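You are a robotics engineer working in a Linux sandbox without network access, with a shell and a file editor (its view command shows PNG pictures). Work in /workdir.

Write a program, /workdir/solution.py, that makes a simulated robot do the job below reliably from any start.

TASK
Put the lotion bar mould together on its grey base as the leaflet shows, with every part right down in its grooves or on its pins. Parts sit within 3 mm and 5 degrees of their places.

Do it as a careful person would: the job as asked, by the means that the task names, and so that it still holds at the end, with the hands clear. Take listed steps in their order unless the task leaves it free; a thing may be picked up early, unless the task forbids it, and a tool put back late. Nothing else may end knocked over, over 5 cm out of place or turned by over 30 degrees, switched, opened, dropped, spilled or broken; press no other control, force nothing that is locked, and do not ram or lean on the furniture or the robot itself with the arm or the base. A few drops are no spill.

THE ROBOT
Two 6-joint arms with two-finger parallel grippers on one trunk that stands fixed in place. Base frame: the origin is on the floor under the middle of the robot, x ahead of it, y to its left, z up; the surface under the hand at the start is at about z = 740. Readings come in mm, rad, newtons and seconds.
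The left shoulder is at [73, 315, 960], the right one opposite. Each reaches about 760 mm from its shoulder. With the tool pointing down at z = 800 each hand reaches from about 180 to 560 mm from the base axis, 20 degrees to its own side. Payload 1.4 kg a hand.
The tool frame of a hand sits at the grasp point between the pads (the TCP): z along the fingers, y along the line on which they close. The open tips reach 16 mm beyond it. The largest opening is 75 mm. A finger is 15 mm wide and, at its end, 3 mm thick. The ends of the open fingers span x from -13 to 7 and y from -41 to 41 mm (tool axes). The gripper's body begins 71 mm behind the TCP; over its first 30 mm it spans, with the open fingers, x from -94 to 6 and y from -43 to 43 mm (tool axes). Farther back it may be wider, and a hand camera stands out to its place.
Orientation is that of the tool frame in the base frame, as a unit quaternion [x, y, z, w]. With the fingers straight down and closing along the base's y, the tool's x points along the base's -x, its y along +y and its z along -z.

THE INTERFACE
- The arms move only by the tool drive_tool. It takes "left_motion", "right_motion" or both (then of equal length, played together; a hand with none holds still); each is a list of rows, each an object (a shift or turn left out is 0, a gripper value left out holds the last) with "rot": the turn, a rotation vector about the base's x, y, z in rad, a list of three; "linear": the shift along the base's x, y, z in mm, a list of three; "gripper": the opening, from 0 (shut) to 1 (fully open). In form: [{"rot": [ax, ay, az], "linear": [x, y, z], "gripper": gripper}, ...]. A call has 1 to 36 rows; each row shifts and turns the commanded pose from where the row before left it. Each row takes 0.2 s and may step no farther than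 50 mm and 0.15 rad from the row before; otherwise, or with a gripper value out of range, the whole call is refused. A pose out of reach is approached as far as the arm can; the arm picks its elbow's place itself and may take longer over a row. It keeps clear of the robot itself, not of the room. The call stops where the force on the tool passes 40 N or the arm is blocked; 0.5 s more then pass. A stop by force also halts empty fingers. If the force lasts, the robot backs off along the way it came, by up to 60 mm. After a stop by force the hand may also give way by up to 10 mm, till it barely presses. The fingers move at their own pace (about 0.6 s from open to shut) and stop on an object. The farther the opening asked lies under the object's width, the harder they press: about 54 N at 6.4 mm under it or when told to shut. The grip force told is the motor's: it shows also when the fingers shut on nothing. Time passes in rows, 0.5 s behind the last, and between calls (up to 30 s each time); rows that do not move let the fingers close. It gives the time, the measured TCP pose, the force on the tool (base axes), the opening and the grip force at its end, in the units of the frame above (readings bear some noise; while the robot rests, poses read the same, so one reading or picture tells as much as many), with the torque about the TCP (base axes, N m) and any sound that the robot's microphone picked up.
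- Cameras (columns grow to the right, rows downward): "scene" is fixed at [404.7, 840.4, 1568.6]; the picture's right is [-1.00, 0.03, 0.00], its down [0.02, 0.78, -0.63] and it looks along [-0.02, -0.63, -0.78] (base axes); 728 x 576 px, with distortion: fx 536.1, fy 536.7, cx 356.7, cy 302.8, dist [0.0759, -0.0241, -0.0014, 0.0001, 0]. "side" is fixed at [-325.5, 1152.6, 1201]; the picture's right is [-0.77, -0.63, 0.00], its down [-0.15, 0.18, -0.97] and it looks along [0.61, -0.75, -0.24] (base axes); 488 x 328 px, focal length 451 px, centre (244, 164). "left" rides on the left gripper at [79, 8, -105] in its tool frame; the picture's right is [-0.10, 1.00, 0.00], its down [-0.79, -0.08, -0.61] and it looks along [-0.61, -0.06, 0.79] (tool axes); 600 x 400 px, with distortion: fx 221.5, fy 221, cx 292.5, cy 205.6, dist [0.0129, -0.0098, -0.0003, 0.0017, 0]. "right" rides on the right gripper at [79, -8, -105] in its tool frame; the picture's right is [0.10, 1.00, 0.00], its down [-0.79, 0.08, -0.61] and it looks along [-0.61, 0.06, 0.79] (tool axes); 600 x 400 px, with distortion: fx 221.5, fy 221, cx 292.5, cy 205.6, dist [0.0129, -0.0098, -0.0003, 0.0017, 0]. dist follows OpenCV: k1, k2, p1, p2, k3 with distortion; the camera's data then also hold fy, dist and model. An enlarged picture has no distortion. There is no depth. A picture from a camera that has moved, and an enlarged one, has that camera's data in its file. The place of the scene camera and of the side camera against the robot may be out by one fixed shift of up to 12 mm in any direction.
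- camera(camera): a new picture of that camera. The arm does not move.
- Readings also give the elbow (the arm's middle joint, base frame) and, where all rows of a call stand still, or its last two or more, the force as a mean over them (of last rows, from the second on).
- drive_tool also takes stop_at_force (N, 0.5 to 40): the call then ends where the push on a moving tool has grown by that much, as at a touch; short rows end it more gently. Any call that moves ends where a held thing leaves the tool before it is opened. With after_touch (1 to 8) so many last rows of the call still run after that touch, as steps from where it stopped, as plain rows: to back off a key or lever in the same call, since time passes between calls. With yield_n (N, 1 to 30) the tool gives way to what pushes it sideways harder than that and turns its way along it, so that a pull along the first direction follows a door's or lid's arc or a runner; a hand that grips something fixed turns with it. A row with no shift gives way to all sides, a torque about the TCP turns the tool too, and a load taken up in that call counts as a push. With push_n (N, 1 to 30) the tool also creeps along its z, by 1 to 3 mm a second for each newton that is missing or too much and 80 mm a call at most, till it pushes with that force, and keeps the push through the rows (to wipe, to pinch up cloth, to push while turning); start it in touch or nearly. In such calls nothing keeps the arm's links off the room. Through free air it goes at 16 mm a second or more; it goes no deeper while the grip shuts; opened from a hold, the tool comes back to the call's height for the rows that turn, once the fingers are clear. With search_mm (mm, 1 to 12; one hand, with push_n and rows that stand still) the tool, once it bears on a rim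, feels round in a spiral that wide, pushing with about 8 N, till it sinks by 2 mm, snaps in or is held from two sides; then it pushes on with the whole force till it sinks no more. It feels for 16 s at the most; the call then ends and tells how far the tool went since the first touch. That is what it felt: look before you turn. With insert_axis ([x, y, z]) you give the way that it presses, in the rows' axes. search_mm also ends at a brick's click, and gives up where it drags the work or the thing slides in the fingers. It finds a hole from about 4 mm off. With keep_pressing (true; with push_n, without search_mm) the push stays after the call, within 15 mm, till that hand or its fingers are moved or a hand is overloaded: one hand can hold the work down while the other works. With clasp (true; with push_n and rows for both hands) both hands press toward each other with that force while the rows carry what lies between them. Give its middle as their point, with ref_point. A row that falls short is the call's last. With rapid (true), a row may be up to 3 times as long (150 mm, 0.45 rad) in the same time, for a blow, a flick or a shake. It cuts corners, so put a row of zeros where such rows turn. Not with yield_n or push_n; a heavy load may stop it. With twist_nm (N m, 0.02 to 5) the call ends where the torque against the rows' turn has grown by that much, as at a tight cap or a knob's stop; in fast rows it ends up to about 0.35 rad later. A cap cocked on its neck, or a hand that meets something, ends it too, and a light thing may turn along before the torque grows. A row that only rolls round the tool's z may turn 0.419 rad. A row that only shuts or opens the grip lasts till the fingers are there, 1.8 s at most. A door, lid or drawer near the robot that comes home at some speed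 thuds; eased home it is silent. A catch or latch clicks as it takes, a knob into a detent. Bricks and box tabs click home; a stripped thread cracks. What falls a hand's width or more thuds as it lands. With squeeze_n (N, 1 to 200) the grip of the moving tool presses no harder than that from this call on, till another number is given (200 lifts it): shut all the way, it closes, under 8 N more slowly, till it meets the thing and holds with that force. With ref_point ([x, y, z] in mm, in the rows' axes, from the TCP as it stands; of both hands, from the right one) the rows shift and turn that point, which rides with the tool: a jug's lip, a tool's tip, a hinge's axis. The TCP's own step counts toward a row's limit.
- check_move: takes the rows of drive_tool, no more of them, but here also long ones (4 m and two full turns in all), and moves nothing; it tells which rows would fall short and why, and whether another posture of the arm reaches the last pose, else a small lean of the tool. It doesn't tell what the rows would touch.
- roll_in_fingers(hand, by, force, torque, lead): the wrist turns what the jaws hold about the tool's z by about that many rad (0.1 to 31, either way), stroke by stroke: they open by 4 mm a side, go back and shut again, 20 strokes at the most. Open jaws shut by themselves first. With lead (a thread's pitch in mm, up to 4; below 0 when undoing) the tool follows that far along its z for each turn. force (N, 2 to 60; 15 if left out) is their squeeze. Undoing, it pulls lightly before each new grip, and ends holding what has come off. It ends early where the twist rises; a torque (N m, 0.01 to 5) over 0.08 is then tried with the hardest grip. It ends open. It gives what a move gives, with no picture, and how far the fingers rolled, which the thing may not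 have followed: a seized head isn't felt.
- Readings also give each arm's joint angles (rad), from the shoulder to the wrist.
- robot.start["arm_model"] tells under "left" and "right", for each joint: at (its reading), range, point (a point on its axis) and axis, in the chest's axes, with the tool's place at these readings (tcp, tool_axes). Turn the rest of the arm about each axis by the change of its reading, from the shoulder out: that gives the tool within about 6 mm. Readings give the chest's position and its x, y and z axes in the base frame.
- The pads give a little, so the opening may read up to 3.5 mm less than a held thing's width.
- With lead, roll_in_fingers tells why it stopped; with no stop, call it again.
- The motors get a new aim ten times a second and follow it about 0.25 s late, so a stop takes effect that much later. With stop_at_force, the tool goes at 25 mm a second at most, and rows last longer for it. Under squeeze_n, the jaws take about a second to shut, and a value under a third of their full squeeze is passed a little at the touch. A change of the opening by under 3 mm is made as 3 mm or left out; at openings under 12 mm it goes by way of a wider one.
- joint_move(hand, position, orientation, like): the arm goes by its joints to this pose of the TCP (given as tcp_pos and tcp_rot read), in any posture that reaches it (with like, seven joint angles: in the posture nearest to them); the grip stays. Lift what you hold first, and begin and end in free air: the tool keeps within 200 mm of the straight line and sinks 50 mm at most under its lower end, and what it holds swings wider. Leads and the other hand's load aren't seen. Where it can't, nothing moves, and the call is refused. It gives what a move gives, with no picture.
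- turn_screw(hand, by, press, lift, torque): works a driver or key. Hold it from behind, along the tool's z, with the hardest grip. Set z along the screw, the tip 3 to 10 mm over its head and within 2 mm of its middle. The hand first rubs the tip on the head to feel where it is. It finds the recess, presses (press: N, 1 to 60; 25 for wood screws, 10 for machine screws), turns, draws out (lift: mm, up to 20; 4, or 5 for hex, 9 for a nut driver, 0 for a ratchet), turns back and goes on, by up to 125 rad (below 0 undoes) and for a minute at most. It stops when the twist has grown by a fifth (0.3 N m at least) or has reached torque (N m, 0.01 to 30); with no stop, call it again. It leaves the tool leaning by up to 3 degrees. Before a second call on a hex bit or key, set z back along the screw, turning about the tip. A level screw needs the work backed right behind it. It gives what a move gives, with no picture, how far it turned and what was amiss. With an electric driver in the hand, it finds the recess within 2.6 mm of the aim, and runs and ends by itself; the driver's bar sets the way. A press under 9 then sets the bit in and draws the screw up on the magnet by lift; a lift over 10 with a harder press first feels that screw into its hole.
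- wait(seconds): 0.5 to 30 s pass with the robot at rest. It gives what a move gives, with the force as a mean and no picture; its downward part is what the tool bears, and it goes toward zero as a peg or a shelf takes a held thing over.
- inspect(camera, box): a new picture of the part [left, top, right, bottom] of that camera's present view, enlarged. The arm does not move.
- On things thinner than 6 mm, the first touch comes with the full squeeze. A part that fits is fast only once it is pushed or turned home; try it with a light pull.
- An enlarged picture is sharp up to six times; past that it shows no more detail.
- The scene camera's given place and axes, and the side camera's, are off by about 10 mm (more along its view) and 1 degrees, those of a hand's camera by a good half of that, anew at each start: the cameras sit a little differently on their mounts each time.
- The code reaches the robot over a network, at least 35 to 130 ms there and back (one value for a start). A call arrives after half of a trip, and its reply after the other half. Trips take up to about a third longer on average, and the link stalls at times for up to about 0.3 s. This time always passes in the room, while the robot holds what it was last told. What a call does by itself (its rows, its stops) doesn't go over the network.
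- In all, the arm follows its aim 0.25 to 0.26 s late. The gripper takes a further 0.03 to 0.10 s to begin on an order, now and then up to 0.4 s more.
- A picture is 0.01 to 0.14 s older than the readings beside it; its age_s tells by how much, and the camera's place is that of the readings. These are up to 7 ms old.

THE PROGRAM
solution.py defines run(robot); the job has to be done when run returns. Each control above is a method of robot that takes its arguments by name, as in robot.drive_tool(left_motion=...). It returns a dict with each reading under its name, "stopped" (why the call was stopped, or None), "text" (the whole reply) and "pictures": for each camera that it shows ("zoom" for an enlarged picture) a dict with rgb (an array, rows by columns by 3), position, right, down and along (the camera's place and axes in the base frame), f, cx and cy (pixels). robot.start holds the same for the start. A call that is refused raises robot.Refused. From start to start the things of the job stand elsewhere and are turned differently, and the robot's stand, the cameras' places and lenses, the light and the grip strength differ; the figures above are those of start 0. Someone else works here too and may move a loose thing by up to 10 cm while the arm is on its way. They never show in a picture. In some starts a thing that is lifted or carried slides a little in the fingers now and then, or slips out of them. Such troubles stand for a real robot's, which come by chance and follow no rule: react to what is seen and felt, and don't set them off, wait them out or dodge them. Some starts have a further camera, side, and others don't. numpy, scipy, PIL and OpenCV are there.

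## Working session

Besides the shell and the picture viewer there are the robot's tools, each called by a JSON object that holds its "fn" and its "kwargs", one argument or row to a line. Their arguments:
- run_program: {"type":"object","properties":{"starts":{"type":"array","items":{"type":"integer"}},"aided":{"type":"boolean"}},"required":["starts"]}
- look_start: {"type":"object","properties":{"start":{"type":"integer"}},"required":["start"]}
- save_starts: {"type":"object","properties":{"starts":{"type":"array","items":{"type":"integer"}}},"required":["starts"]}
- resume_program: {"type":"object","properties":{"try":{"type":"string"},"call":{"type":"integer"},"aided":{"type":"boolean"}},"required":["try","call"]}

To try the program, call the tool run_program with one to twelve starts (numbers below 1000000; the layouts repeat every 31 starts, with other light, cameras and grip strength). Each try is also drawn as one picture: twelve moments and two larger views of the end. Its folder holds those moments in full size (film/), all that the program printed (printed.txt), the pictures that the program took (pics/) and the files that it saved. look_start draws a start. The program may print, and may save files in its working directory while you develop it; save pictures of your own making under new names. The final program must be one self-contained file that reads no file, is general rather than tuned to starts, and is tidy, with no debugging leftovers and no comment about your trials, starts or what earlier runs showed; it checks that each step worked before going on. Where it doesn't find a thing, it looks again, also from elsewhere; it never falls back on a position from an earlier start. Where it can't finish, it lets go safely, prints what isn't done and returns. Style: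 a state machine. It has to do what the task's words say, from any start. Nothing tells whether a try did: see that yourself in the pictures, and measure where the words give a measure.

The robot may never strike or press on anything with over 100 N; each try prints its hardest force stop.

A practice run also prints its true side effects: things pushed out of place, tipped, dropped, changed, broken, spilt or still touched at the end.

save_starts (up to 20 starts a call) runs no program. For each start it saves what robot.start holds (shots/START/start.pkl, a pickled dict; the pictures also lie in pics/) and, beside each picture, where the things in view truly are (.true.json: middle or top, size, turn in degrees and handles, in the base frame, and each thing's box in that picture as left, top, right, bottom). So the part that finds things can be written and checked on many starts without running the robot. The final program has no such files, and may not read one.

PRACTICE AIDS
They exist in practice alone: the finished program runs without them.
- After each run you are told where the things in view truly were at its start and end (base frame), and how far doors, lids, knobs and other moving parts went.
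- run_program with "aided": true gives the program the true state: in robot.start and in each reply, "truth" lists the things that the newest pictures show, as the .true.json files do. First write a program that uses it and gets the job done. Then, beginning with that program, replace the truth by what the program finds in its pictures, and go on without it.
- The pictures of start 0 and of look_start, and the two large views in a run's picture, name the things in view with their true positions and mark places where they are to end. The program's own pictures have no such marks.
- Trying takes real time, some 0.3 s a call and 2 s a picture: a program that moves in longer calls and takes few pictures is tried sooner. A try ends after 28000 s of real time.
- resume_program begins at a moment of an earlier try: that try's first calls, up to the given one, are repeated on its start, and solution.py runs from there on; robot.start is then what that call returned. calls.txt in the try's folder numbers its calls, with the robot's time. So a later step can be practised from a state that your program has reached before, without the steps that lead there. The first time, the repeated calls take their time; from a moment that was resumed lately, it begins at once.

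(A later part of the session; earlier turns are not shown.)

```bash
cd /workdir; cat src/f_scene.py
```

```text
# ------------------------------------------------------------------ searching a picture for a shape

class EdgeField:
    """The directions of those edges in a view that known things do not explain, blurred more and less."""

    def __init__(self, view, known=None, scale=1.1):
        self.view = view
        across, down = (cv2.Sobel(view.image, cv2.CV_32F, *order) / 8 for order in ((1, 0), (0, 1)))
        cosine, sine = (across ** 2 - down ** 2).sum(2), 2 * (across * down).sum(2)
        power = np.hypot(cosine, sine)
        edges = cv2.Canny(view.image.astype(np.uint8), 10, 20, L2gradient=True) * (view.covered == 0)
        for pixel, normal in zip(known.pixels, known.normals) if known else ():
            along = 4 * normal[::-1] * (1, -1)
            cv2.line(edges, (pixel - along).round().astype(int), (pixel + along).round().astype(int), 0, 3)
        grain = cv2.medianBlur((60 * np.sqrt(power).clip(0, 4)).astype(np.uint8), 13) / 60
        clearness = np.clip(np.sqrt(power) / (1.5 + 2.5 * grain) - 0.6, 0, 1)
        doubled = np.dstack([cosine, sine]) * ((edges > 0) * clearness / (power + 1e-3))[..., None]
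        self.levels = []
        for blur in (max(2.0, 2.3 * scale), max(1.0, 0.8 * scale)):
            level = cv2.GaussianBlur(doubled, (0, 0), blur) * 2.4 * blur
            self.levels.append((level / np.maximum(1, np.linalg.norm(level, axis=2))[..., None]).astype(np.float32))

    def agreement(self, points, tangents, level):
        """From -1 to 1, how well the field runs along tangents at points; both are arrays (pose, axis, point)."""
        (x, y, z), (tx, ty, tz) = points.transpose(1, 0, 2), tangents.transpose(1, 0, 2)
        x, y = x / np.maximum(z, 1), y / np.maximum(z, 1)
        columns, rows = (v * np.float32(self.view.focal) + np.float32(c) for v, c in zip((x, y), self.view.centre))
        found = cv2.remap(self.levels[level], columns, rows, cv2.INTER_NEAREST)
        u, v = tx - x * tz, ty - y * tz
        return (found[..., 0] * (v * v - u * u) - found[..., 1] * 2 * u * v) / (u * u + v * v + 0.05)


class Template:
    """Tells how well some edge fields show a shape at many poses, given in the views' frame of reference."""

    MARKS = 110

    def __init__(self, shape, fields):
        self.shape, self.fields = shape, fields
        spans = shape.edges[:, 1] - shape.edges[:, 0]
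        weights = np.linalg.norm(spans, axis=1) ** 0.75
        marks = (np.arange(self.MARKS) + 0.5) * weights.sum() / self.MARKS
        edge = np.searchsorted(np.cumsum(weights), marks)
        self.tangents = spans[edge] / np.linalg.norm(spans[edge], axis=1)[:, None]
        self.points = shape.edges[edge, 1] - spans[edge] * ((np.cumsum(weights)[edge] - marks) / weights[edge])[:, None]
        self.on_faces = np.c_[self.points < shape.low + 1, self.points > shape.high - 1].T.astype(np.float32)

    def merit(self, turns, origins, level=0):
        """turns holds one rotation matrix for each origin, or a single one for all."""
        total = np.zeros(len(origins))
        for field in self.fields:
            seen, spots = field.view.to_camera[:3, :3] @ turns, apply(field.view.to_camera, origins)
            near = (abs(field.view.project(spots) - field.view.size / 2) < 0.6 * field.view.size).all(1)
            if near.any():
                seen, spots = seen[near if len(seen) > 1 else [0]].astype(np.float32), spots[near, :, None].astype(np.float32)
                eyes = -(seen * spots).sum(1)
                facing = np.c_[eyes < self.shape.low, eyes > self.shape.high].astype(np.float32) @ self.on_faces > 0
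                points, tangents = (seen @ v.T.astype(np.float32) for v in (self.points, self.tangents))
                agreement = field.agreement(spots + points, tangents, level)
                total[near] += (agreement * facing).sum(1) / np.sqrt(facing.sum(1) + 1)
        return total

    def best_of(self, found, count, apart):
        """The best few distinct poses among pairs of merit and pose."""
        places = []
        for _, place in sorted(found, key=lambda entry: -entry[0]):
            if len(places) < count and all(gap_between(place, other, self.shape.corners) > apart for other in places):
                places.append(place)
        return places

    def scan(self, attitudes, spots, rest_height, count):
        """The best poses among all attitudes at all spots (x, y)."""
        found = []
        for attitude in attitudes:
            origins = np.c_[spots, rest_height(attitude)] + attitude[:3, 3]
            merit = self.merit(attitude[None, :3, :3], origins)
            found += [(merit[k], shift(*origins[k] - attitude[:3, 3]) @ attitude) for k in np.argsort(-merit)[:8]]
        return self.best_of(found, count, 16)

    def refine(self, place, penalty, rng):
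        """Improve a pose by random draws that close in on the best ones. Returns merit and pose."""
        middle, axis = apply(place, self.shape.middle), place[:3, :3] @ self.shape.axis
        covariance = np.diag(spread((3, 3, 5), 0.3 * 1000 / np.linalg.norm(self.shape.high - self.shape.low) + 1.5) ** 2)
        covariance[:3, :3] += 4 ** 2 * np.outer(axis, axis)
        covariance[3:, 3:] += (10 * DEG) ** 2 * np.outer(axis, axis)
        mean = np.zeros(6)
        for level in (0, 0, 0, 1, 1, 1, 1, 1):
            draws = np.r_[[mean], rng.multivariate_normal(mean, covariance, 300)]
            turns = Rotation.from_rotvec(draws[:, 3:]).as_matrix() @ place[:3, :3]
            origins = middle + draws[:, :3] - turns @ self.shape.middle
            merit = self.merit(turns, origins, level) - penalty(turns, origins)
            order = np.argsort(-merit)
            mean, covariance = draws[order[:3]].mean(0), 0.7 * np.cov(draws[order[:24]].T) + 0.3 * covariance
        return merit[order[0]], pose(origins[order[0]], turn_of(turns[order[0]]))


def attitudes_of(shape):
    """Ways in which a part may have come to rest, each with its middle over the origin."""
    if shape is POST:
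        turns = [turned(z=heading) @ turned(y=pitch) for pitch, step, end in ((0, 15, 90), (90, 10, 180), (40, 20, 360))
                 for heading in range(0, end, step)]
    else:
        rolls = range(0, 180, 30 if shape in (TEAL, PINK) else 45)
        turns = [turned(z=heading) @ turned(roll) for roll in rolls for heading in range(0, 180, 5)]
    return [turn @ shift(*-shape.middle) for turn in turns]


def lookalikes(shape):
    """Moves that keep a part's rough outline but not its details."""
    if shape is POST:
        return [shift(z=POST_TOP) @ turned(180)]
    return [shape.upside_down] if shape in (TEAL, PINK) else []


def grid(xs, ys):
    return np.stack(np.meshgrid(xs, ys), -1).reshape(-1, 2).astype(float)


# ------------------------------------------------------------------ the scene

def distance_to(shape, place, points):
    """The least distance from some points to a solid."""
    local = apply(inverse(place), points)
    rough = np.linalg.norm(np.maximum(np.maximum(shape.low - local, local - shape.high), 0), axis=1)
    if rough.min() > 15:
        return rough.min()
    local = local[rough <= 15, None]
    outside = np.maximum(np.maximum(shape.boxes[:, 0] - local, local - shape.boxes[:, 1]), 0)
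    return min(15, np.linalg.norm(outside, axis=2).min())


class Scene:
    """The board, the base and the fourteen parts, as the hand cameras have seen them."""

    LEAFLET = Shape("leaflet", [], [box((200 + 0.25 * z, 450), (-230, 200), (z - 20, z + 30)) for z in range(0, 300, 50)])

    def __init__(self, belief, arms):
        self.belief, self.arms = belief, arms
        self.board = Body(belief, BOARD, None, shift(500, 0, TABLE_HEIGHT + BOARD_HEIGHT),
                          spread((300, 300, 4), (0.1, 0.1, 30)))
        self.base = Body(belief, BASE, self.board, np.eye(4), spread((1, 1, 0.05), (0.02, 0.02, 0.5)))
        self.parts = [Body(belief, shape, self.board, place, spread((0.7, 0.7, 0.2), (0.3, 0.1, 0.5)))
                      for shape, place in STOWED]
        self.camera, self.views, self.latest = None, [], None
        self.in_doubt = False

    def bodies(self):
        return [self.base, self.board] + [part for part in self.parts if not part.lost]

    def other(self, arm):
        return self.arms[arm is self.arms[0]]

    def on_board(self, place):
        return inverse(self.board.pose()) @ place

    def photograph(self, camera, focus=None):
        """Take a whole picture, and an enlarged one around the focus if there is one."""
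        self.camera, self.views = camera, [camera.picture()]
        if focus is not None:
            self.views.append(camera.picture(camera.region_around(focus)))
        pieces = [(arm, apply(inverse(camera.pose()), piece)) for arm in self.arms for piece in arm.pieces(camera)]
        for view in self.views:
            view.cover([piece for arm, piece in pieces if arm is camera.parent or piece[:, 2].min() > 20])

    def fit(self):
        """Fit the scene to the latest pictures; tells whether they bear it out."""
        bodies = self.bodies()
        loose = [body for body in bodies if body.parent is not None and (body.deviations() > spread(1.5, 1.5)).any()]
        anchors = [body for body in bodies if body not in loose and body.parent not in loose + self.arms]
        self.latest = Fit(self.belief, self.camera, self.views, bodies)
        self.latest.run(anchors)
        return any(shown > 30 and match > least
                   for (shown, match), least in ((agreement(anchors), 0.42), (agreement(bodies), 0.55)))

    def unsettle(self, amount):
        """Allow that a hand's camera looks another way than was believed, or else that the board has moved."""
        if self.camera.parent:
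            self.belief.loosen(self.camera.parent.columns[6:], np.full(6, amount * DEG))
        else:
            self.board.loosen((5 * amount, 5 * amount, 0), (0, 0, 0.6 * amount))

    def look(self, camera, focus=None):
        """Take pictures and update all that they show."""
        self.photograph(camera, focus)
        for body in [self.base] + self.parts:
            body.loosen((0.05, 0.05, 0.01), (0.01, 0.01, 0.03))
        held = camera.parent and camera.parent.held
        if held:
            held.loosen((0.06, 0.03, 0.06), (0.05, 0.1, 0.05))
        before = self.belief.save()
        for amount in (0, 0.5, 1.0, 2.0):
            self.unsettle(amount)
            if self.fit():
                break
            self.belief.restore(before)
        else:
            raise Trouble("the pictures do not match the kit")
        if held:
            self.follow(held)
        shown, match = agreement([self.base] + [part for part in self.parts if part.seat is not None])
        if shown > 120 and match < 0.22:
            raise Trouble("the base is not where it was")
        self.in_doubt |= any(part.shown > 80 and part.match < 0.22 for part in self.bodies()[2:])

    def follow(self, part):
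        """Take it that a held part has slid or swung between the pads, if the pictures then fit better."""
        start, place = self.belief.save(), part.local
        best, to_beat = start, part.match + 0.08
        for slide, swing in ((0, 0), (5, 0), (10, 0), (4, 9), (4, -9), (4, 19), (4, -19), (4, 31), (4, -31)):
            part.local = PAD @ shift(z=slide) @ turned(y=swing) @ inverse(PAD) @ place
            part.loosen((3, 0.2, 3.5), (0.4, 5, 0.4), inverse(part.local) @ PAD)
            if self.fit() and part.match > to_beat and gap_between(place, part.local, part.shape.corners) > 1.5:
                best, to_beat = self.belief.save(), part.match
            self.belief.restore(start)
            if to_beat > 0.64:
                break
        self.belief.restore(best)

    def jostle(self):
        """Allow for the play of the mould when something has touched it."""
        self.base.loosen((0.25, 0.25, 0.02), (0.02, 0.02, 0.1))
        for part in self.parts:
            if part.seat is not None:
                part.rattle(part.seat, (0.5, 0.5, 0.08), (0.7, 0.7, 1.2) if part.shape is POST else (0.7, 0.05, 0.2))

    def calibrate(self, arm):
        """Find how the camera sits on the hand from its picture of the open fingers."""
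        fingers = Body(self.belief, finger_outline(arm.width), arm, np.eye(4), spread(0.05, 0.03))
        view, before = arm.camera.picture(np.tile(arm.camera.frame_size, 2) * (0.2, 0.3, 0.8, 0.9)), self.belief.save()
        Fit(self.belief, arm.camera, [view], [fingers]).run([fingers])
        if fingers.match < 0.75:
            self.belief.restore(before)
        return fingers.match >= 0.75

    def placed(self, view, reference):
        """A copy of one of the latest views that has a body for its frame of reference."""
        view = copy.copy(view)
        view.to_camera = inverse(self.camera.pose()) @ reference.pose()
        return view

    def locate_base(self, reach, turn):
        """Search the latest whole picture for the base, within so many mm and degrees of its believed place."""
        base, before = self.base, self.belief.save()
        template = Template(BASE, [EdgeField(self.placed(self.views[0], base))])
        spots = grid(*[np.arange(-reach, reach + 1, 5)] * 2)
        places = template.scan([turned(z=a) for a in range(-turn, turn + 1, 4)], spots, lambda _: np.zeros(len(spots)), 4)
        for place in places:
            self.belief.observe(base.against(self.camera), np.r_[place[:3, 3], turn_of(place)], spread(8, 3))
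            if self.fit() and base.match > 0.5 and not self.board.refuted():
                return True
            self.belief.restore(before)
        return False

    def clearance(self, points, without=()):
        """The least distance from some points to the table, the leaflet and the things on the board."""
        board = self.board.pose()
        gaps = [apply(inverse(board), points)[:, 2].min() + BOARD_HEIGHT, distance_to(self.LEAFLET, board, points)]
        return min(gaps + [distance_to(body.shape, body.pose(), points) for body in self.bodies()
                           if body not in without and not isinstance(body.parent, Arm)])


class Finder:
    """Searches for lost parts in views that were taken from several sides while nothing moved."""

    def __init__(self, scene):
        self.scene, self.views = scene, []

    def keep_view(self):
        """Keep the latest picture, leaving out the leaflet and whatever lies before the table."""
        view = self.scene.placed(self.scene.views[-1], self.scene.board)
        for corners in (box((215, 330), (-230, 200), (-BOARD_HEIGHT, 150)), box((-400, -195), 700, (-10, -BOARD_HEIGHT))):
            points = apply(view.to_camera, np.concatenate([np.linspace(*edge, 30) for edge in np.array(box_edges(corners))]))
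            if (points[:, 2] > 40).any():
                view.covered = view.covered.copy()
                cv2.fillConvexPoly(view.covered, cv2.convexHull(view.project(points[points[:, 2] > 40]).astype(np.int32)), 1)
        self.views.append(view)

    def _height_map(self):
        """The height above the board of whatever is uppermost, as a function of points."""
        scene = self.scene
        corner, heights = np.array([-500, -750]), np.full((750, 500), -BOARD_HEIGHT, np.float32)
        solids = [apply(scene.on_board(body.pose()), list(itertools.product(*solid.T))) for body in scene.bodies()
                  if body.parent not in scene.arms for solid in body.shape.boxes]
        for solid in sorted(solids, key=lambda points: points[:, 2].max()):
            outline = cv2.convexHull(((solid[:, :2] - corner) / 2).round().astype(np.int32))
            cv2.fillConvexPoly(heights, outline, solid[:, 2].max())

        def height_at(points):
            columns, rows = np.moveaxis(np.clip((points[..., :2] - corner) / 2 + 0.5, 0, (499, 749)).astype(int), -1, 0)
            return heights[rows, columns]
        return height_at

    def _template(self, shape, spot):
        scene, fields = self.scene, []
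        shapes, places = zip(*((body.shape, scene.on_board(body.pose())) for body in scene.bodies()))
        for view in self.views:
            scale = view.focal / np.linalg.norm(apply(view.to_camera, (*spot, 0)))
            fields.append(EdgeField(view, Samples(view, shapes, places, len(shapes)), scale))
        return Template(shape, fields)

    def _candidates(self, template, spots, attitudes):
        shape, height_at, rng = template.shape, self._height_map(), np.random.default_rng(0)
        hull = np.concatenate([np.linspace(*edge, 14) for edge in np.array(box_edges((shape.low, shape.high)))
                               if (edge[1] - edge[0]) @ shape.axis])

        def rest_height(attitude):
            middles = apply(attitude, shape.middle + np.outer((-0.3, 0, 0.3), shape.high * shape.axis))
            return np.median([height_at(spots + middle[:2]) for middle in middles], 0) - apply(attitude, shape.corners)[:, 2].min()

        def unsupported(turns, origins):
            points = origins[:, None] + hull @ turns.transpose(0, 2, 1)
            gaps = points[..., 2] - height_at(points)
            return 0.2 * np.maximum(gaps.min(1) - 1.5, 0) + 0.6 * np.clip(-gaps - 1, 0, 6).mean(1)

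        seeds = template.scan(attitudes, spots, rest_height, 30)
        return template.best_of([template.refine(seed, unsupported, rng) for seed in seeds], 8, 4)

    def _trial(self, part, place):
        """Fit a part from a first guess, without keeping the result: a score, the pose, and how many sides saw it."""
        scene = self.scene
        before, others = scene.belief.save(), scene.bodies()
        part.put(scene.board, place, 1.5, 1.5 + 2.5 * part.shape.axis)
        fit = Fit(scene.belief, scene.board, self.views, [part], others)
        fit.run([])
        free = scene.clearance(apply(part.pose(), part.shape.core)) > 0
        sides = {tuple(inverse(s.view.to_camera)[:3, 3].round(-2)) for s in fit.samples if s.weights.sum() > 25}
        result = (part.match - 0.4) * np.sqrt(part.shown) * free, part.local, len(sides), part.match
        scene.belief.restore(before)
        return result

    def best_guess(self, part, spot, attitudes):
        spots = grid(np.arange(-200, 215, 4.5), np.arange(-560, 600, 4.5))
        spots = spots[np.linalg.norm(spots - spot, axis=1) < 170]
        guesses = [self.scene.on_board(part.pose())] + self._candidates(self._template(part.shape, spot), spots, attitudes)
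        trials = sorted((self._trial(part, guess) for guess in guesses), key=lambda trial: -trial[0])
        trials += [self._trial(part, trial[1] @ change) for trial in trials[:3] for change in lookalikes(part.shape)]
        self.trials = sorted(trials, key=lambda trial: -trial[0])
        return self.trials[0]
```

```bash
cd /workdir; cat src/g_plan.py
```

```text
# ------------------------------------------------------------------ grasps

# For fitting each shape: the height of the fingertips on it, and where along it they may take hold.
GRIP_HEIGHT = {POST: 33.0, WALL: 22.0, TEAL: 25.0, PINK: 27.0, BAR: -4.0}
GRIP_SPOTS = {POST: (-2.0,), WALL: (-14, -40, -58, 2), TEAL: (-14, -40, -58, 2), PINK: (-3, 3),
              BAR: (-14, -32, 2)}
LEANS = (12, 18, 24, 29, 5, -3, -12)

# local: the tool in the part's frame; width: of the part between the fingers; depth: how far they reach down it
Grasp = namedtuple("Grasp", "cost local width depth kind")


def tool_at_tip(tip, lean):
    """The tool with its fingertips at a frame, leaning by so many degrees to point along its x."""
    return tip @ turned(y=180 - lean) @ shift(-1.8, 0, -FINGERTIP)


def tip_of(tool):
    return apply(tool, (1.8, 0, FINGERTIP))


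def retreat(tool):
    """The steepest way up that keeps a part between the fingers."""
    way = np.array([0, 0, 1.0]) - tool[2, 1] * tool[:3, 1]
    return way / np.linalg.norm(way)


def stands(shape, place):
    return max((place @ relabel)[2, 2] for relabel in shape.symmetries) > np.cos(9 * DEG)


@functools.cache
def fitting_grasps(shape):
    """Grasps from above, across the thickness, with the camera over one end."""
    grasps = []
    for (index, relabel), spot, lean in itertools.product(enumerate(shape.symmetries), GRIP_SPOTS[shape], LEANS):
        grasps.append(Grasp(0.1 * abs(spot - GRIP_SPOTS[shape][0]) + 0.012 * (lean - LEANS[0]) ** 2,
                            relabel @ tool_at_tip(shift(spot, 0, GRIP_HEIGHT[shape]), lean),
                            2 * shape.high[1], shape.high[2] - GRIP_HEIGHT[shape], (index, lean > 15)))
    return sorted(grasps, key=lambda grasp: grasp.cost)


def rescue_grasps(shape, place):
    """Grasps across any two long faces of a part."""
    size, up, grasps = shape.high - shape.low, place[2, :3], []
    middle, spots = ((0, 0, POST_TOP / 2), (0, -10, 10, -18, 18)) if shape is POST else (shape.middle, range(-72, 73, 12))
    for across, top in itertools.permutations(np.flatnonzero(shape.axis == 0)):
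        if abs(up[across]) > 0.92:
            continue
        full = min(size[top] - 0.6, 22)
        depths = (full + 4, full) if full < 10 else (full, 0.7 * full, 6.0)
        for sense, spot, depth, lean in itertools.product((1, -1), spots, depths, (0, 10, 20, 29, 38, -10, -20, -28)):
            x, z = sense * shape.axis, np.copysign(1, up[top]) * np.eye(3)[top]
            frame = pose(middle, turn_of(np.c_[x, np.cross(z, x), z]))
            tip = shift(spot, 0, size[top] / 2 - depth + PAD_HALF * abs(np.sin(lean * DEG)))
            cost = 12 + 0.03 * abs(spot) + 0.004 * (lean - 5) ** 2 + 30 / depth + 8 * up[across] ** 2
            kind = (across, sense, np.sign(lean - 5) * (1 + (lean > 25)) if shape is POST else int(spot / 40))
            grasps.append(Grasp(cost, frame @ tool_at_tip(tip, lean), size[across], depth, kind))
    return sorted(grasps, key=lambda grasp: grasp.cost)


def askew(shape, grasp, tilt):
    """The tool of a grasp, rolled about the part's length: shutting the fingers rolls the part after it."""
    pivot = shift(*apply(grasp.local, (0, 0, FINGERTIP - grasp.depth / 2)))
    return pivot @ turned(*tilt * shape.axis) @ inverse(pivot) @ grasp.local


@functools.cache
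def gripper_points(side, width):
    """Points all over the fingers, the gripper's underside and the camera."""
    points = [(79, 8 * side, -105) + 15 * np.array(list(itertools.product((-1, 0, 1), repeat=3))),
              np.array(list(itertools.product(range(-94, 9, 10), range(-50, 51, 10), (-54,))))]
    for z in np.arange(FINGERTIP, -55, -4):
        back, inner, outer = (np.interp(-z, -FINGER[:, 0], column) for column in FINGER.T[1:])
        xs = np.linspace(min(back, -PAD_HALF), PAD_HALF, int((PAD_HALF - back) / 4) + 3)
        points.append([(x, sign * (width / 2 + y), z) for x in xs for y in (inner, outer) for sign in (-1, 1)])
    return np.concatenate(points)


def strain(arm, tools, slack=0.0):
    """A cost that grows as the poses come near the limits of the arm."""
    margin = np.inf
    for tool in tools:
        margin = min(margin, arm.kinematics.margin(arm.kinematics.solve(tool)))
        if margin < 1 - 3 * slack:
            return np.inf
    return max(0.0, 20 - margin) ** 2 / 12


# ------------------------------------------------------------------ planning

# A pick starts a part on its way to a seat. A move is what the hand does next with the part that
# it holds: "fit" it, "set_down" at a rest, or "hand_over" from a pose of the tool to another grasp.
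Pick = namedtuple("Pick", "cost part arm grasp approach opening seat", defaults=[None] * 6)
Move = namedtuple("Move", "cost state goal relabel grasp", defaults=[None] * 4)


def cheapest(*options):
    return min(options, key=lambda option: option.cost)


class Planner:
    """Finds hands and grasps that bring a part to one seat, in reach and clear of all else.

    A thorough planner also takes parts askew, lays them flat, and hands them from hand to hand.
    """

    CARRY_HEIGHT, RUN_UP = 92.0, 70.0
    REST_COST, HAND_OVER_COST = 22.0, 35.0

    def __init__(self, scene, seat, thorough):
        self.scene, self.seat, self.thorough = scene, seat, thorough
        self.known = {}

    def _once(self, method, *arguments):
        key = (method.__name__, *((a.round(3) + 0.0).tobytes() if isinstance(a, np.ndarray) else a for a in arguments))
            self.known[key] = method(*arguments)

    def holding(self, arm, part, tool, opening, least=1.5, slack=0.0):
        """The cost of bringing a tool to a pose at a part, at least so many mm clear of the rest."""
        rise = max(0.0, self.CARRY_HEIGHT + 15 - tip_of(self.scene.on_board(tool))[2])
        cost = strain(arm, (tool, shift(z=rise) @ tool), slack) if tool[2, 2] < -0.3 else np.inf
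        if cost == np.inf:
            return cost
        points, way = apply(tool, gripper_points(arm.side, opening)), retreat(tool)
        gap = self.scene.clearance(points, [part])
        if gap < least - slack:
            return np.inf
        gap = min(gap + 4, self.scene.clearance(np.r_[points + 5 * way, points + 16 * way], [part]))
        return np.inf if gap < least - slack else cost + max(0.0, 6 - gap) ** 2

    def seating(self, arm, part, local, slack=0.0):
        """The move that fits a part, if it is held from above and across its thickness."""
        shape, base = part.shape, self.scene.base.pose()
        for relabel in shape.symmetries:
            hold = inverse(relabel) @ local
            if max(hold[0, 0], hold[2, 2]) < -0.78 and tip_of(hold)[0] < 25:
                if shape is BAR:
                    hold = shift(z=max(0.0, 4 - tip_of(hold)[2])) @ hold
                goals = [self.seat @ turn for turn in shape.symmetries if turn[2, 2] > 0]
                return cheapest(*(Move(self.holding(arm, part, base @ goal @ hold, 2 * shape.high[1] + 8, 1.5, slack),
                                       "fit", goal, relabel) for goal in goals))
        return Move(np.inf)

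    def meetings(self, giver):
        """Poses in which a hand can offer a part to the other, with their costs."""
        found = []
        for x, y, tilt, bearing, roll in itertools.product((340, 420), (-70, 70), (45, 30, 60), range(-30, 151, 30),
                                                           range(0, 360, 30)):
            tip = shift(x, y, self.scene.board.pose()[2, 3] + 150) @ turned(z=-giver.side * bearing)
            tool = tool_at_tip(tip @ turned(y=-tilt) @ turned(z=roll), 0)
            found.append((strain(giver, [tool]), tool))
        return sorted((entry for entry in found if entry[0] < 8), key=lambda entry: entry[0])

    def hand_over(self, giver, part, local, width):
        """The best way to pass a part to a grasp of the other hand that can fit it."""
        taker, best = self.scene.other(giver), Move(np.inf)
        fingers = cKDTree(apply(local, gripper_points(giver.side, width + 14)))
        for grasp in fitting_grasps(part.shape):
            cost = self.HAND_OVER_COST + grasp.cost + self._once(self.seating, taker, part, grasp.local).cost
            way = [grasp.local @ shift(z=-back) for back in (0, 25, self.RUN_UP)]
            points = np.concatenate([apply(tool, gripper_points(taker.side, grasp.width + 18)) for tool in way])
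            if cost > best.cost - 3 or fingers.query(points, distance_upper_bound=12)[0].min() < 12:
                continue
            for offer, tool in self._once(self.meetings, giver):
                place = tool @ inverse(local)
                tools = [place @ way[0], place @ way[2]]
                if cost + offer < best.cost - 1 and tools[0][2, 2] < -0.45 and self.is_high(part.shape, place):
                    total = cost + offer + strain(taker, tools)
                    if total < best.cost and min(giver.gap_to(taker, tool, pose_) for pose_ in tools) > 15:
                        best = Move(total, "hand_over", tool, None, grasp)
        return best

    def is_high(self, shape, place):
        return apply(self.scene.on_board(place), shape.corners)[:, 2].min() > self.CARRY_HEIGHT

    def rests(self, part):
        """Free places where a part can wait for another grasp."""
        scene, shape = self.scene, part.shape
        base, board = scene.base.pose(), scene.board.pose()
        spots = [base @ shift(x, y, BASE_TOP) for x in (-40, 10) for y in (-45, 0, 45)]
        attitudes = [np.eye(4)]
        if self.thorough:
            spots += [board @ shift(x, y) for x in (-100, -20) for y in (-250, -170, 170, 250)]
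            attitudes += [turned(90), turned(-90)] * (shape is not BAR)
        places = [base @ shift(x, 0, RIM) @ ACROSS for x in (-48, 0, 48)] if shape is BAR else []
        for spot, heading, attitude in itertools.product(spots, range(0, 180, 45), attitudes):
            corners = apply(attitude, shape.corners)
            places.append(spot @ turned(z=heading) @ shift(*-corners.mean(0)[:2], -corners[:, 2].min()) @ attitude)
        outline = np.concatenate([np.linspace(*edge, 20) for edge in np.array(box_edges((shape.low, shape.high)))])
        return [place for place in places if scene.clearance(apply(place, outline) + (0, 0, 9), [part]) > 8]

    def grasps(self, part, place):
        """All hands and grasps for a part at a place, the likeliest first."""
        upright = stands(part.shape, place)
        grasps = fitting_grasps(part.shape) * int(upright)
        if self.thorough or not upright or part.shape is BAR:
            grasps = grasps + rescue_grasps(part.shape, place)
        return [(arm, grasp) for grasp in grasps if (place @ grasp.local)[2, 2] < -0.3 for arm in self.scene.arms]

    def take(self, part, place, arm, grasp):
        """The best way to set the open fingers around a part for one grasp."""
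        best, upright = Pick(np.inf), stands(part.shape, place)
        tilts = (0, 11, -11, 22, -22) if self.thorough and (part.shape is WALL or not upright) else (0,)
        for tilt, play in itertools.product(tilts, (14, 8)):
            cost, sine = grasp.cost + 0.5 * (14 - play) + 0.8 * abs(tilt), abs(np.sin(tilt * DEG))
            if cost < best.cost and grasp.width * sine < 0.5 * grasp.depth:
                approach, opening = askew(part.shape, grasp, tilt), grasp.width + 1.2 * sine * grasp.depth + play
                cost += self.holding(arm, part, place @ approach, opening, 1.5 if grasp.depth > 14 else 0.3)
                best = cheapest(best, Pick(cost, part, arm, grasp, approach, opening, self.seat))
        return best

    def variety(self, part, place):
        """The best pick of each kind."""
        picks = {}
        for arm, grasp in self.grasps(part, place):
            known = picks.get((arm, grasp.kind), Pick(np.inf))
            if grasp.cost < known.cost - 2:
                picks[arm, grasp.kind] = cheapest(known, self.take(part, place, arm, grasp))
        return sorted((pick for pick in picks.values() if pick.cost < np.inf), key=lambda pick: pick.cost)

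    def direct(self, part, place):
        """The best pick at a place that needs no rest on its way."""
        best = Pick(np.inf)
        for arm, grasp in self.grasps(part, place):
            onward = self._once(self.seating, arm, part, grasp.local).cost if grasp.cost < best.cost else np.inf
            if grasp.cost + onward < best.cost:
                pick = self.take(part, place, arm, grasp)
                best = cheapest(best, pick._replace(cost=pick.cost + onward))
        for pick in self._once(self.variety, part, place) if self.thorough and best.cost > self.HAND_OVER_COST else []:
            if pick.cost + self.HAND_OVER_COST < best.cost - 5:
                move = self._once(self.hand_over, pick.arm, part, pick.grasp.local, pick.grasp.width)
                best = cheapest(best, pick._replace(cost=pick.cost + move.cost))
        return best

    def landings(self, arm, part, local, width, slack=0.0):
        """The moves that bring a held part to a rest, each with that rest."""
        to_base = inverse(self.scene.base.pose())
        for place, relabel in itertools.product(self._once(self.rests, part), part.shape.symmetries):
            cost = self.REST_COST + self.holding(arm, part, place @ relabel @ local, width + 8, 0.2, slack)
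            yield Move(cost, "set_down", to_base @ place @ relabel), place

    def resting(self, arm, part, local, width, bound, slack=0.0):
        """The best move to a rest from which the part can be fitted, if it costs less than a bound."""
        options, best = [], Move(np.inf)
        for move, place in self.landings(arm, part, local, width, slack):
            flat = not stands(part.shape, place)
            if flat or part.shape not in (TEAL, PINK):
                options.append((move.cost + self.HAND_OVER_COST * flat, move, place))
        for least, move, place in sorted(options, key=lambda option: option[0]):
            if least >= min(bound, best.cost - 8):
                break
            best = cheapest(best, move._replace(cost=move.cost + self._once(self.direct, part, place).cost))
        return best

    def anywhere(self, arm, part, local, width):
        """The easiest move to a rest, whatever may come after."""
        return cheapest(Move(np.inf), *(move for move, _ in self.landings(arm, part, local, width, 1.0)))

    def pick(self, parts):
        """The best start for bringing one of the parts to the seat."""
        best = cheapest(*(self.direct(part, part.pose()) for part in parts))
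        if best.cost > self.REST_COST:
            picks = [pick for part in parts for pick in self._once(self.variety, part, part.pose())]
            for pick in sorted(picks, key=lambda pick: pick.cost):
                if pick.cost + self.REST_COST < best.cost - 8:
                    move = self.resting(pick.arm, pick.part, pick.grasp.local, pick.grasp.width, best.cost - pick.cost)
                    best = cheapest(best, pick._replace(cost=pick.cost + move.cost))
        return best

    def onward(self, arm, part, local, width):
        """The best next move for a part as it has come to lie in the fingers."""
        best = self.seating(arm, part, local, 1.0)
        if best.cost > self.REST_COST + 25:
            if self.thorough:
                best = cheapest(best, self.hand_over(arm, part, local, width))
            best = cheapest(best, self.resting(arm, part, local, width, best.cost, 1.0))
        return best
```

```bash
cd /workdir; cat src/h_skills.py
```

```text
# ------------------------------------------------------------------ moving about and looking

CRUISE_HEIGHT = 100.0


def corners_of(body):
    return apply(body.pose(), body.shape.corners)


class Mover:
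    """Takes the hands from place to place, over the kit and out of each other's way."""

    def __init__(self, scene):
        self.scene, self.arms = scene, scene.arms
        self.out = set()

    def floor(self):
        return self.scene.board.pose()[2, 3] + CRUISE_HEIGHT

    def travel(self, goals, opening=None, staying=()):
        """Bring each arm named to its goal, or straight over it; any other one retires."""
        for arm in self.out - set(goals) - set(staying):
            self.retire(arm)
        self.out |= set(goals)
        if goals:
            drive({arm: arm.rows_along(arm.high_path(goal, self.floor()), opening) for arm, goal in goals.items()})

    def retire(self, arm):
        aside = tool_at_tip(shift(270, 470 * arm.side, self.floor() + 90), 0)
        drive({arm: arm.rows_along(arm.high_path(aside, self.floor()))})
        self.out.discard(arm)

    def servo(self, arm, target, tolerance, part):
        """Move and look at a part until the tool is at a target that is worked out anew after each look."""
        for _ in range(3):
            arm.glide(target())
            self.watch(arm, part)
            if gap_between(arm.pose(), target(), [(-20, 0, FINGERTIP), (20, 0, FINGERTIP)]) < tolerance:
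                return

    def watch(self, arm, part):
        self.scene.look(arm.camera, corners_of(part))
        if part.refuted():
            part.lost = not isinstance(part.parent, Arm)
            raise Trouble(f"the {part.shape.name} is not where it was")

    def park(self):
        """Swing both arms out to the sides, where they hide nothing from the fixed camera."""
        goals = {arm: tool_at_tip(shift(110, 555 * arm.side, self.floor() + 110) @ turned(z=40 * arm.side), 0)
                 for arm in self.arms}
        self.travel({arm: goal for arm, goal in goals.items() if gap_between(arm.pose(), goal, np.zeros(3)) > 30})
        self.out.clear()

    def viewpoint(self, arm, spot, aside=0):
        """A pose from which a hand's camera sees a spot of the board beyond the fingertips, or None."""
        spot = apply(self.scene.board.pose(), (*spot, 0))
        away = spot - arm.kinematics.points[0]
        heading = turned(z=np.arctan2(away[1], away[0]) / DEG + aside)
        for back, height, lean in ((50, 140, 10), (90, 140, 20), (130, 140, 28), (180, 150, 36)):
            tool = tool_at_tip(shift(*spot) @ heading @ shift(-back, 0, height), lean)
            if strain(arm, [tool]) < 20 and self.scene.clearance(apply(tool, gripper_points(arm.side, FULL_OPENING))) > 14:
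                return tool
        return None


# ------------------------------------------------------------------ taking and leaving a part

def drawn_back(tool, distance):
    return shift(*distance * retreat(tool)) @ tool


def close_on(scene, arm, part, grasp, approach):
    """Shut the fingers; from then on the part lies flat against the pads, midway between them."""
    arm.grip(0)
    if not arm.feels(grasp.width):
        raise Trouble(f"the fingers did not close on the {part.shape.name}")
    part.rebase(arm)
    part.local = inverse(grasp.local) @ approach @ part.local
    part.loosen((0.5, 1.5, 0.5), (2, 1, 2), inverse(part.local) @ PAD)
    arm.held, arm.grasp = part, grasp
    flush = part.local @ grasp.local
    rows = adjoint(inverse(PAD)) @ arm.against(part)
    scene.belief.observe(rows[[1, 3, 5]], (apply(flush, PAD[:3, 3])[1], *turn_of(flush)[[0, 2]]),
                         (0.5, 0.6 * DEG, 0.6 * DEG))


def take(mover, pick):
    """Grasp the part and draw it straight up. On a thin part the fingertips first feel for the ground."""
    arm, part, grasp = pick.arm, pick.part, pick.grasp

    def above(height):
        return lambda: drawn_back(part.pose() @ pick.approach, height)

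    mover.travel({arm: above(grasp.depth + 40)()}, pick.opening)
    part.loosen(0.7, 0.7)
    mover.watch(arm, part)
    mover.servo(arm, above(grasp.depth + 9), 2.6, part)
    mover.servo(arm, above(0), 2.0, part)
    if grasp.depth < 10:
        arm.glide(above(-2.5)(), pace=1.5, free=False)
    close_on(mover.scene, arm, part, grasp, pick.approach)
    mover.watch(arm, part)
    arm.glide(shift(z=16) @ arm.pose(), pace=4, free=False)


def leave(mover, arm):
    """Let the arm relax, open the fingers a little and draw them up."""
    scene, part = mover.scene, arm.held
    arm.glide(arm.pose(), free=False)
    scene.jostle()
    scene.look(arm.camera, corners_of(part))
    part.rebase(scene.base)
    arm.held = None
    arm.grip(max(arm.grasp.width + 8, 13))
    part.loosen((0.5, 0.5, 3.0 if part.shape is BAR else 0.8), 1.0)
    scene.jostle()
    scene.look(arm.camera, corners_of(part))
    arm.glide(drawn_back(arm.pose(), arm.grasp.depth + 12))
    part.loosen(0.5, 1.0)
    mover.watch(arm, part)


def set_down(mover, arm, goal):
    """Lower the held part on to a rest, given in the base's frame."""
    part = arm.held

    def above(height):
        return lambda: shift(z=height) @ mover.scene.base.pose() @ goal @ inverse(part.local)

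    mover.travel({arm: above(0)()})
    mover.scene.look(arm.camera, corners_of(part))
    mover.servo(arm, above(8), 2.5, part)
    arm.glide(above(-2)(), pace=2.5, free=False)


def hand_over(mover, giver, offer, grasp):
    """Hold the part out in the air, and take it from there with the other hand."""
    scene, part, taker = mover.scene, giver.held, mover.scene.other(giver)

    def behind(distance):
        return lambda: part.pose() @ grasp.local @ shift(z=-distance)

    mover.travel({giver: offer})
    mover.watch(giver, part)
    mover.travel({taker: behind(Planner.RUN_UP)()}, grasp.width + 18, staying=[giver])
    scene.look(taker.camera, corners_of(part))
    for distance, tolerance in ((grasp.depth + 12, 3.0), (0, 2.5)):
        mover.servo(taker, behind(distance), tolerance, part)
    close_on(scene, taker, part, grasp, grasp.local)
    giver.held = None
    giver.grip(giver.grasp.width + 14)
    part.loosen(1.0, 1.5)
    giver.glide(giver.pose() @ shift(z=-giver.grasp.depth - 45), pace=6)
    mover.watch(taker, part)


# ------------------------------------------------------------------ fitting a part

class Fitter:
    """Brings the held part to a goal in the base's frame, looking after every move."""

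    TRIES = 10

    def __init__(self, mover, arm, goal):
        self.mover, self.scene, self.arm, self.goal = mover, mover.scene, arm, goal
        self.part = arm.held

    def place(self):
        """Where the part is, in the frame of its goal."""
        return inverse(self.scene.base.pose() @ self.goal) @ self.part.pose()

    def tool_for(self, place):
        return self.scene.base.pose() @ self.goal @ place @ inverse(self.part.local)

    def move(self, *places, pace=2.5, free=False):
        self.arm.glide(*map(self.tool_for, places), pace=pace, free=free)
        if not free:
            self.scene.jostle()
        self.mover.watch(self.arm, self.part)

    def arrive(self):
        self.mover.travel({self.arm: self.tool_for(np.eye(4))})
        self.mover.watch(self.arm, self.part)

    def hover(self, place, tolerance=1.0):
        """Come to rest at a pose in free air; place is a function that gives it."""
        for _ in range(4):
            self.move(place(), pace=6, free=True)
            if gap_between(self.place(), place(), self.part.shape.corners) < tolerance:
                return

    def height(self, end):
        """How high an end (-1 or 1) of the part's underside is over its goal."""
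        return apply(self.place(), (end * self.part.shape.high[0], 0, 0))[2]

    def push_home(self):
        """Press down; where the part hangs, ease it up and swirl it round under a light push.

        Fingertips that reach below a bar stop short on the wall, and the bar drops the rest of the way.
        """
        overhang = tip_of(inverse(self.part.local))[2] - 3.5
        floor, hung = max(0.0, -overhang), 0
        for _ in range(self.TRIES + 4):
            before = self.place()[2, 3]
            if hung:
                angles = 2.4 * hung + np.arange(9) * np.pi / 3
                radii = min(2.5 + hung, 6) * np.array([0.5, 1, 1, 1, 1, 1, 1, 0.7, 0])
                heights = before + np.array([2, -1, -2, -2.5, -3, -3.5, -4, -4.5, -5])
                self.move(*map(shift, radii * np.cos(angles), radii * np.sin(angles), heights), pace=4)
            else:
                self.move(shift(z=0.6 * floor - 3), pace=3.5)
            if max(self.height(-1), self.height(1)) < max(floor + 1, min(1.8 + 0.8 * hung, 4.0)):
                return
            hung = 0 if hung and self.place()[2, 3] < before - 2 else hung + 1
        raise Trouble(f"the {self.part.shape.name} does not go right down")

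    def fit_post(self):
        """Dip one corner into the socket, slide it to the socket's corner, and stand the post up."""
        depth, corner = BASE_TOP - SOCKET_FLOOR, POST_HALF

        def tilted(aside, height, tilt=4.0):
            return shift(-corner + aside, -corner + aside, depth + height) @ turned(tilt, -tilt) @ shift(corner, corner)

        self.arrive()
        self.move(tilted(1.0, 14), pace=10, free=True)
        for _ in range(self.TRIES):
            self.hover(lambda: tilted(1.0, 4), 1.8)
            self.move(tilted(1.0, -3), tilted(-2.5, -4), tilted(-1.5, -7, 1.0), pace=1.5)
            if self.place()[2, 3] < depth - 2.5:
                return self.push_home()
            self.move(shift(z=5) @ self.place())
        raise Trouble("the post does not find its socket")

    def fit_between(self, supports):
        """Enter the end nearer to the camera into its support, then the other end, and push home."""
        shape = self.part.shape
        entry = {WALL: WALL_HEIGHT, BAR: PIN_TOP - POST_TOP}.get(shape, WALL_HEIGHT)
        back_off, first_pitch = (0.0, 3.0) if shape is BAR else (1.5, 5.0)

        def mouth(end):
            nominal = apply(self.goal, (end * SOCKET_AT, 0, entry))
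            support = min(supports, key=lambda body: np.linalg.norm(body.seat[:2, 3] - nominal[:2]))
            return apply(inverse(self.goal) @ support.local @ inverse(support.seat), nominal)

        def entering(along, near, far):
            """The part with its ends so high over their mouths, and shifted along from the near one."""
            start, span = mouth(-1), mouth(1) - mouth(-1)
            return (shift(start[0] + along, start[1], entry + near) @ turned(z=np.arctan2(span[1], span[0]) / DEG)
                    @ turned(y=(near - far) / (2 * SOCKET_AT) / DEG) @ shift(SOCKET_AT))

        rise = 2 * SOCKET_AT * first_pitch * DEG
        self.arrive()
        for _ in range(self.TRIES):
            self.hover(lambda: entering(back_off, 3.5, 3.5 + rise), 2.2)
            self.move(entering(back_off, -6, rise - 6))
            if self.height(-1) < entry - 2.5:
                break
            self.move(shift(z=4) @ self.place())
        else:
            raise Trouble(f"the near end of the {shape.name} does not go in")
        for _ in range(self.TRIES):
            self.move(entering(-0.7 * back_off, -7, 3.5))
            self.move(entering(-0.7 * back_off, -7, -6))
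            if self.height(1) < entry - 2.5:
                return self.push_home()
        raise Trouble(f"the far end of the {shape.name} does not go in")


# ------------------------------------------------------------------ sliding the base

def slide_base(mover, contacts, way_in, goal):
    """Set both shut hands against the base and slide it along the board's x to a goal.

    contacts holds each tool's pose in the base's frame; way_in is the last shift towards it.
    """
    scene, arms, base = mover.scene, mover.arms, mover.scene.base
    sense = np.sign(goal[0, 3] - base.local[0, 3])

    def move(place, rows):
        drive({arm: arm.rows_along([arm.solve(blend(arm.pose(), place @ contacts[arm], share)) for share in eased(rows)])
               for arm in arms})

    def look():
        for arm in arms:
            scene.look(arm.camera)

    def hands():
        return sum(tip_of(arm.pose()) for arm in arms) / 2

    mover.travel({arm: base.pose() @ shift(*-way_in) @ contacts[arm] for arm in arms}, 0)
    look()
    for height, rows in ((12, 8), (0, 4)):
        move(base.pose() @ shift(*-way_in + (0, 0, height)), rows)
        look()
    unloaded = [arm.shortfall.copy() for arm in arms]
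    move(base.pose(), 5)
    look()
    for arm in arms:
        touching = tip_of(inverse(base.pose()) @ arm.pose()) - tip_of(contacts[arm])
        contacts[arm] = shift(5 * sense, touching[1], touching[2]) @ contacts[arm]
    for _ in range(10):
        left = (goal[0, 3] - base.local[0, 3]) * sense
        if left < 6:
            break
        before = hands()
        move(scene.board.pose() @ blend(base.local, goal, min(1.0, 30 / left)), 7)
        base.local = scene.on_board(shift(*(hands() - before)[:2]) @ base.pose())
        base.loosen((4, 3, 0.2), (0.2, 0.3, 1.5))
        look()
    for arm, shortfall in zip(arms, unloaded):
        arm.shortfall, contacts[arm] = shortfall, inverse(base.pose()) @ arm.pose()
    move(base.pose() @ shift(*-way_in - (3 * sense, 0, 0)), 5)
    base.loosen((2, 2, 0.2), (0.2, 0.3, 1))
    look()


def draw_base(mover, goal):
    """Hook a fingertip into each near socket and draw the base towards the robot."""
    contacts = {arm: tool_at_tip(shift(-SOCKET_AT, arm.side * SOCKET_AT, BASE_TOP - 9) @ turned(z=-90 * arm.side), 25)
                for arm in mover.arms}
    slide_base(mover, contacts, np.array([0, 0, -16.0]), goal)


def return_base(mover):
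    """Push the base back to its place by its near side."""
    contacts = {arm: shift(-BASE_HALF - 3, arm.side * 85, 8) @ turned(y=-25) @ tool_at_tip(turned(z=-90 * arm.side), 18)
                for arm in mover.arms}
    slide_base(mover, contacts, np.array([12.0, 0, 0]), np.eye(4))
```

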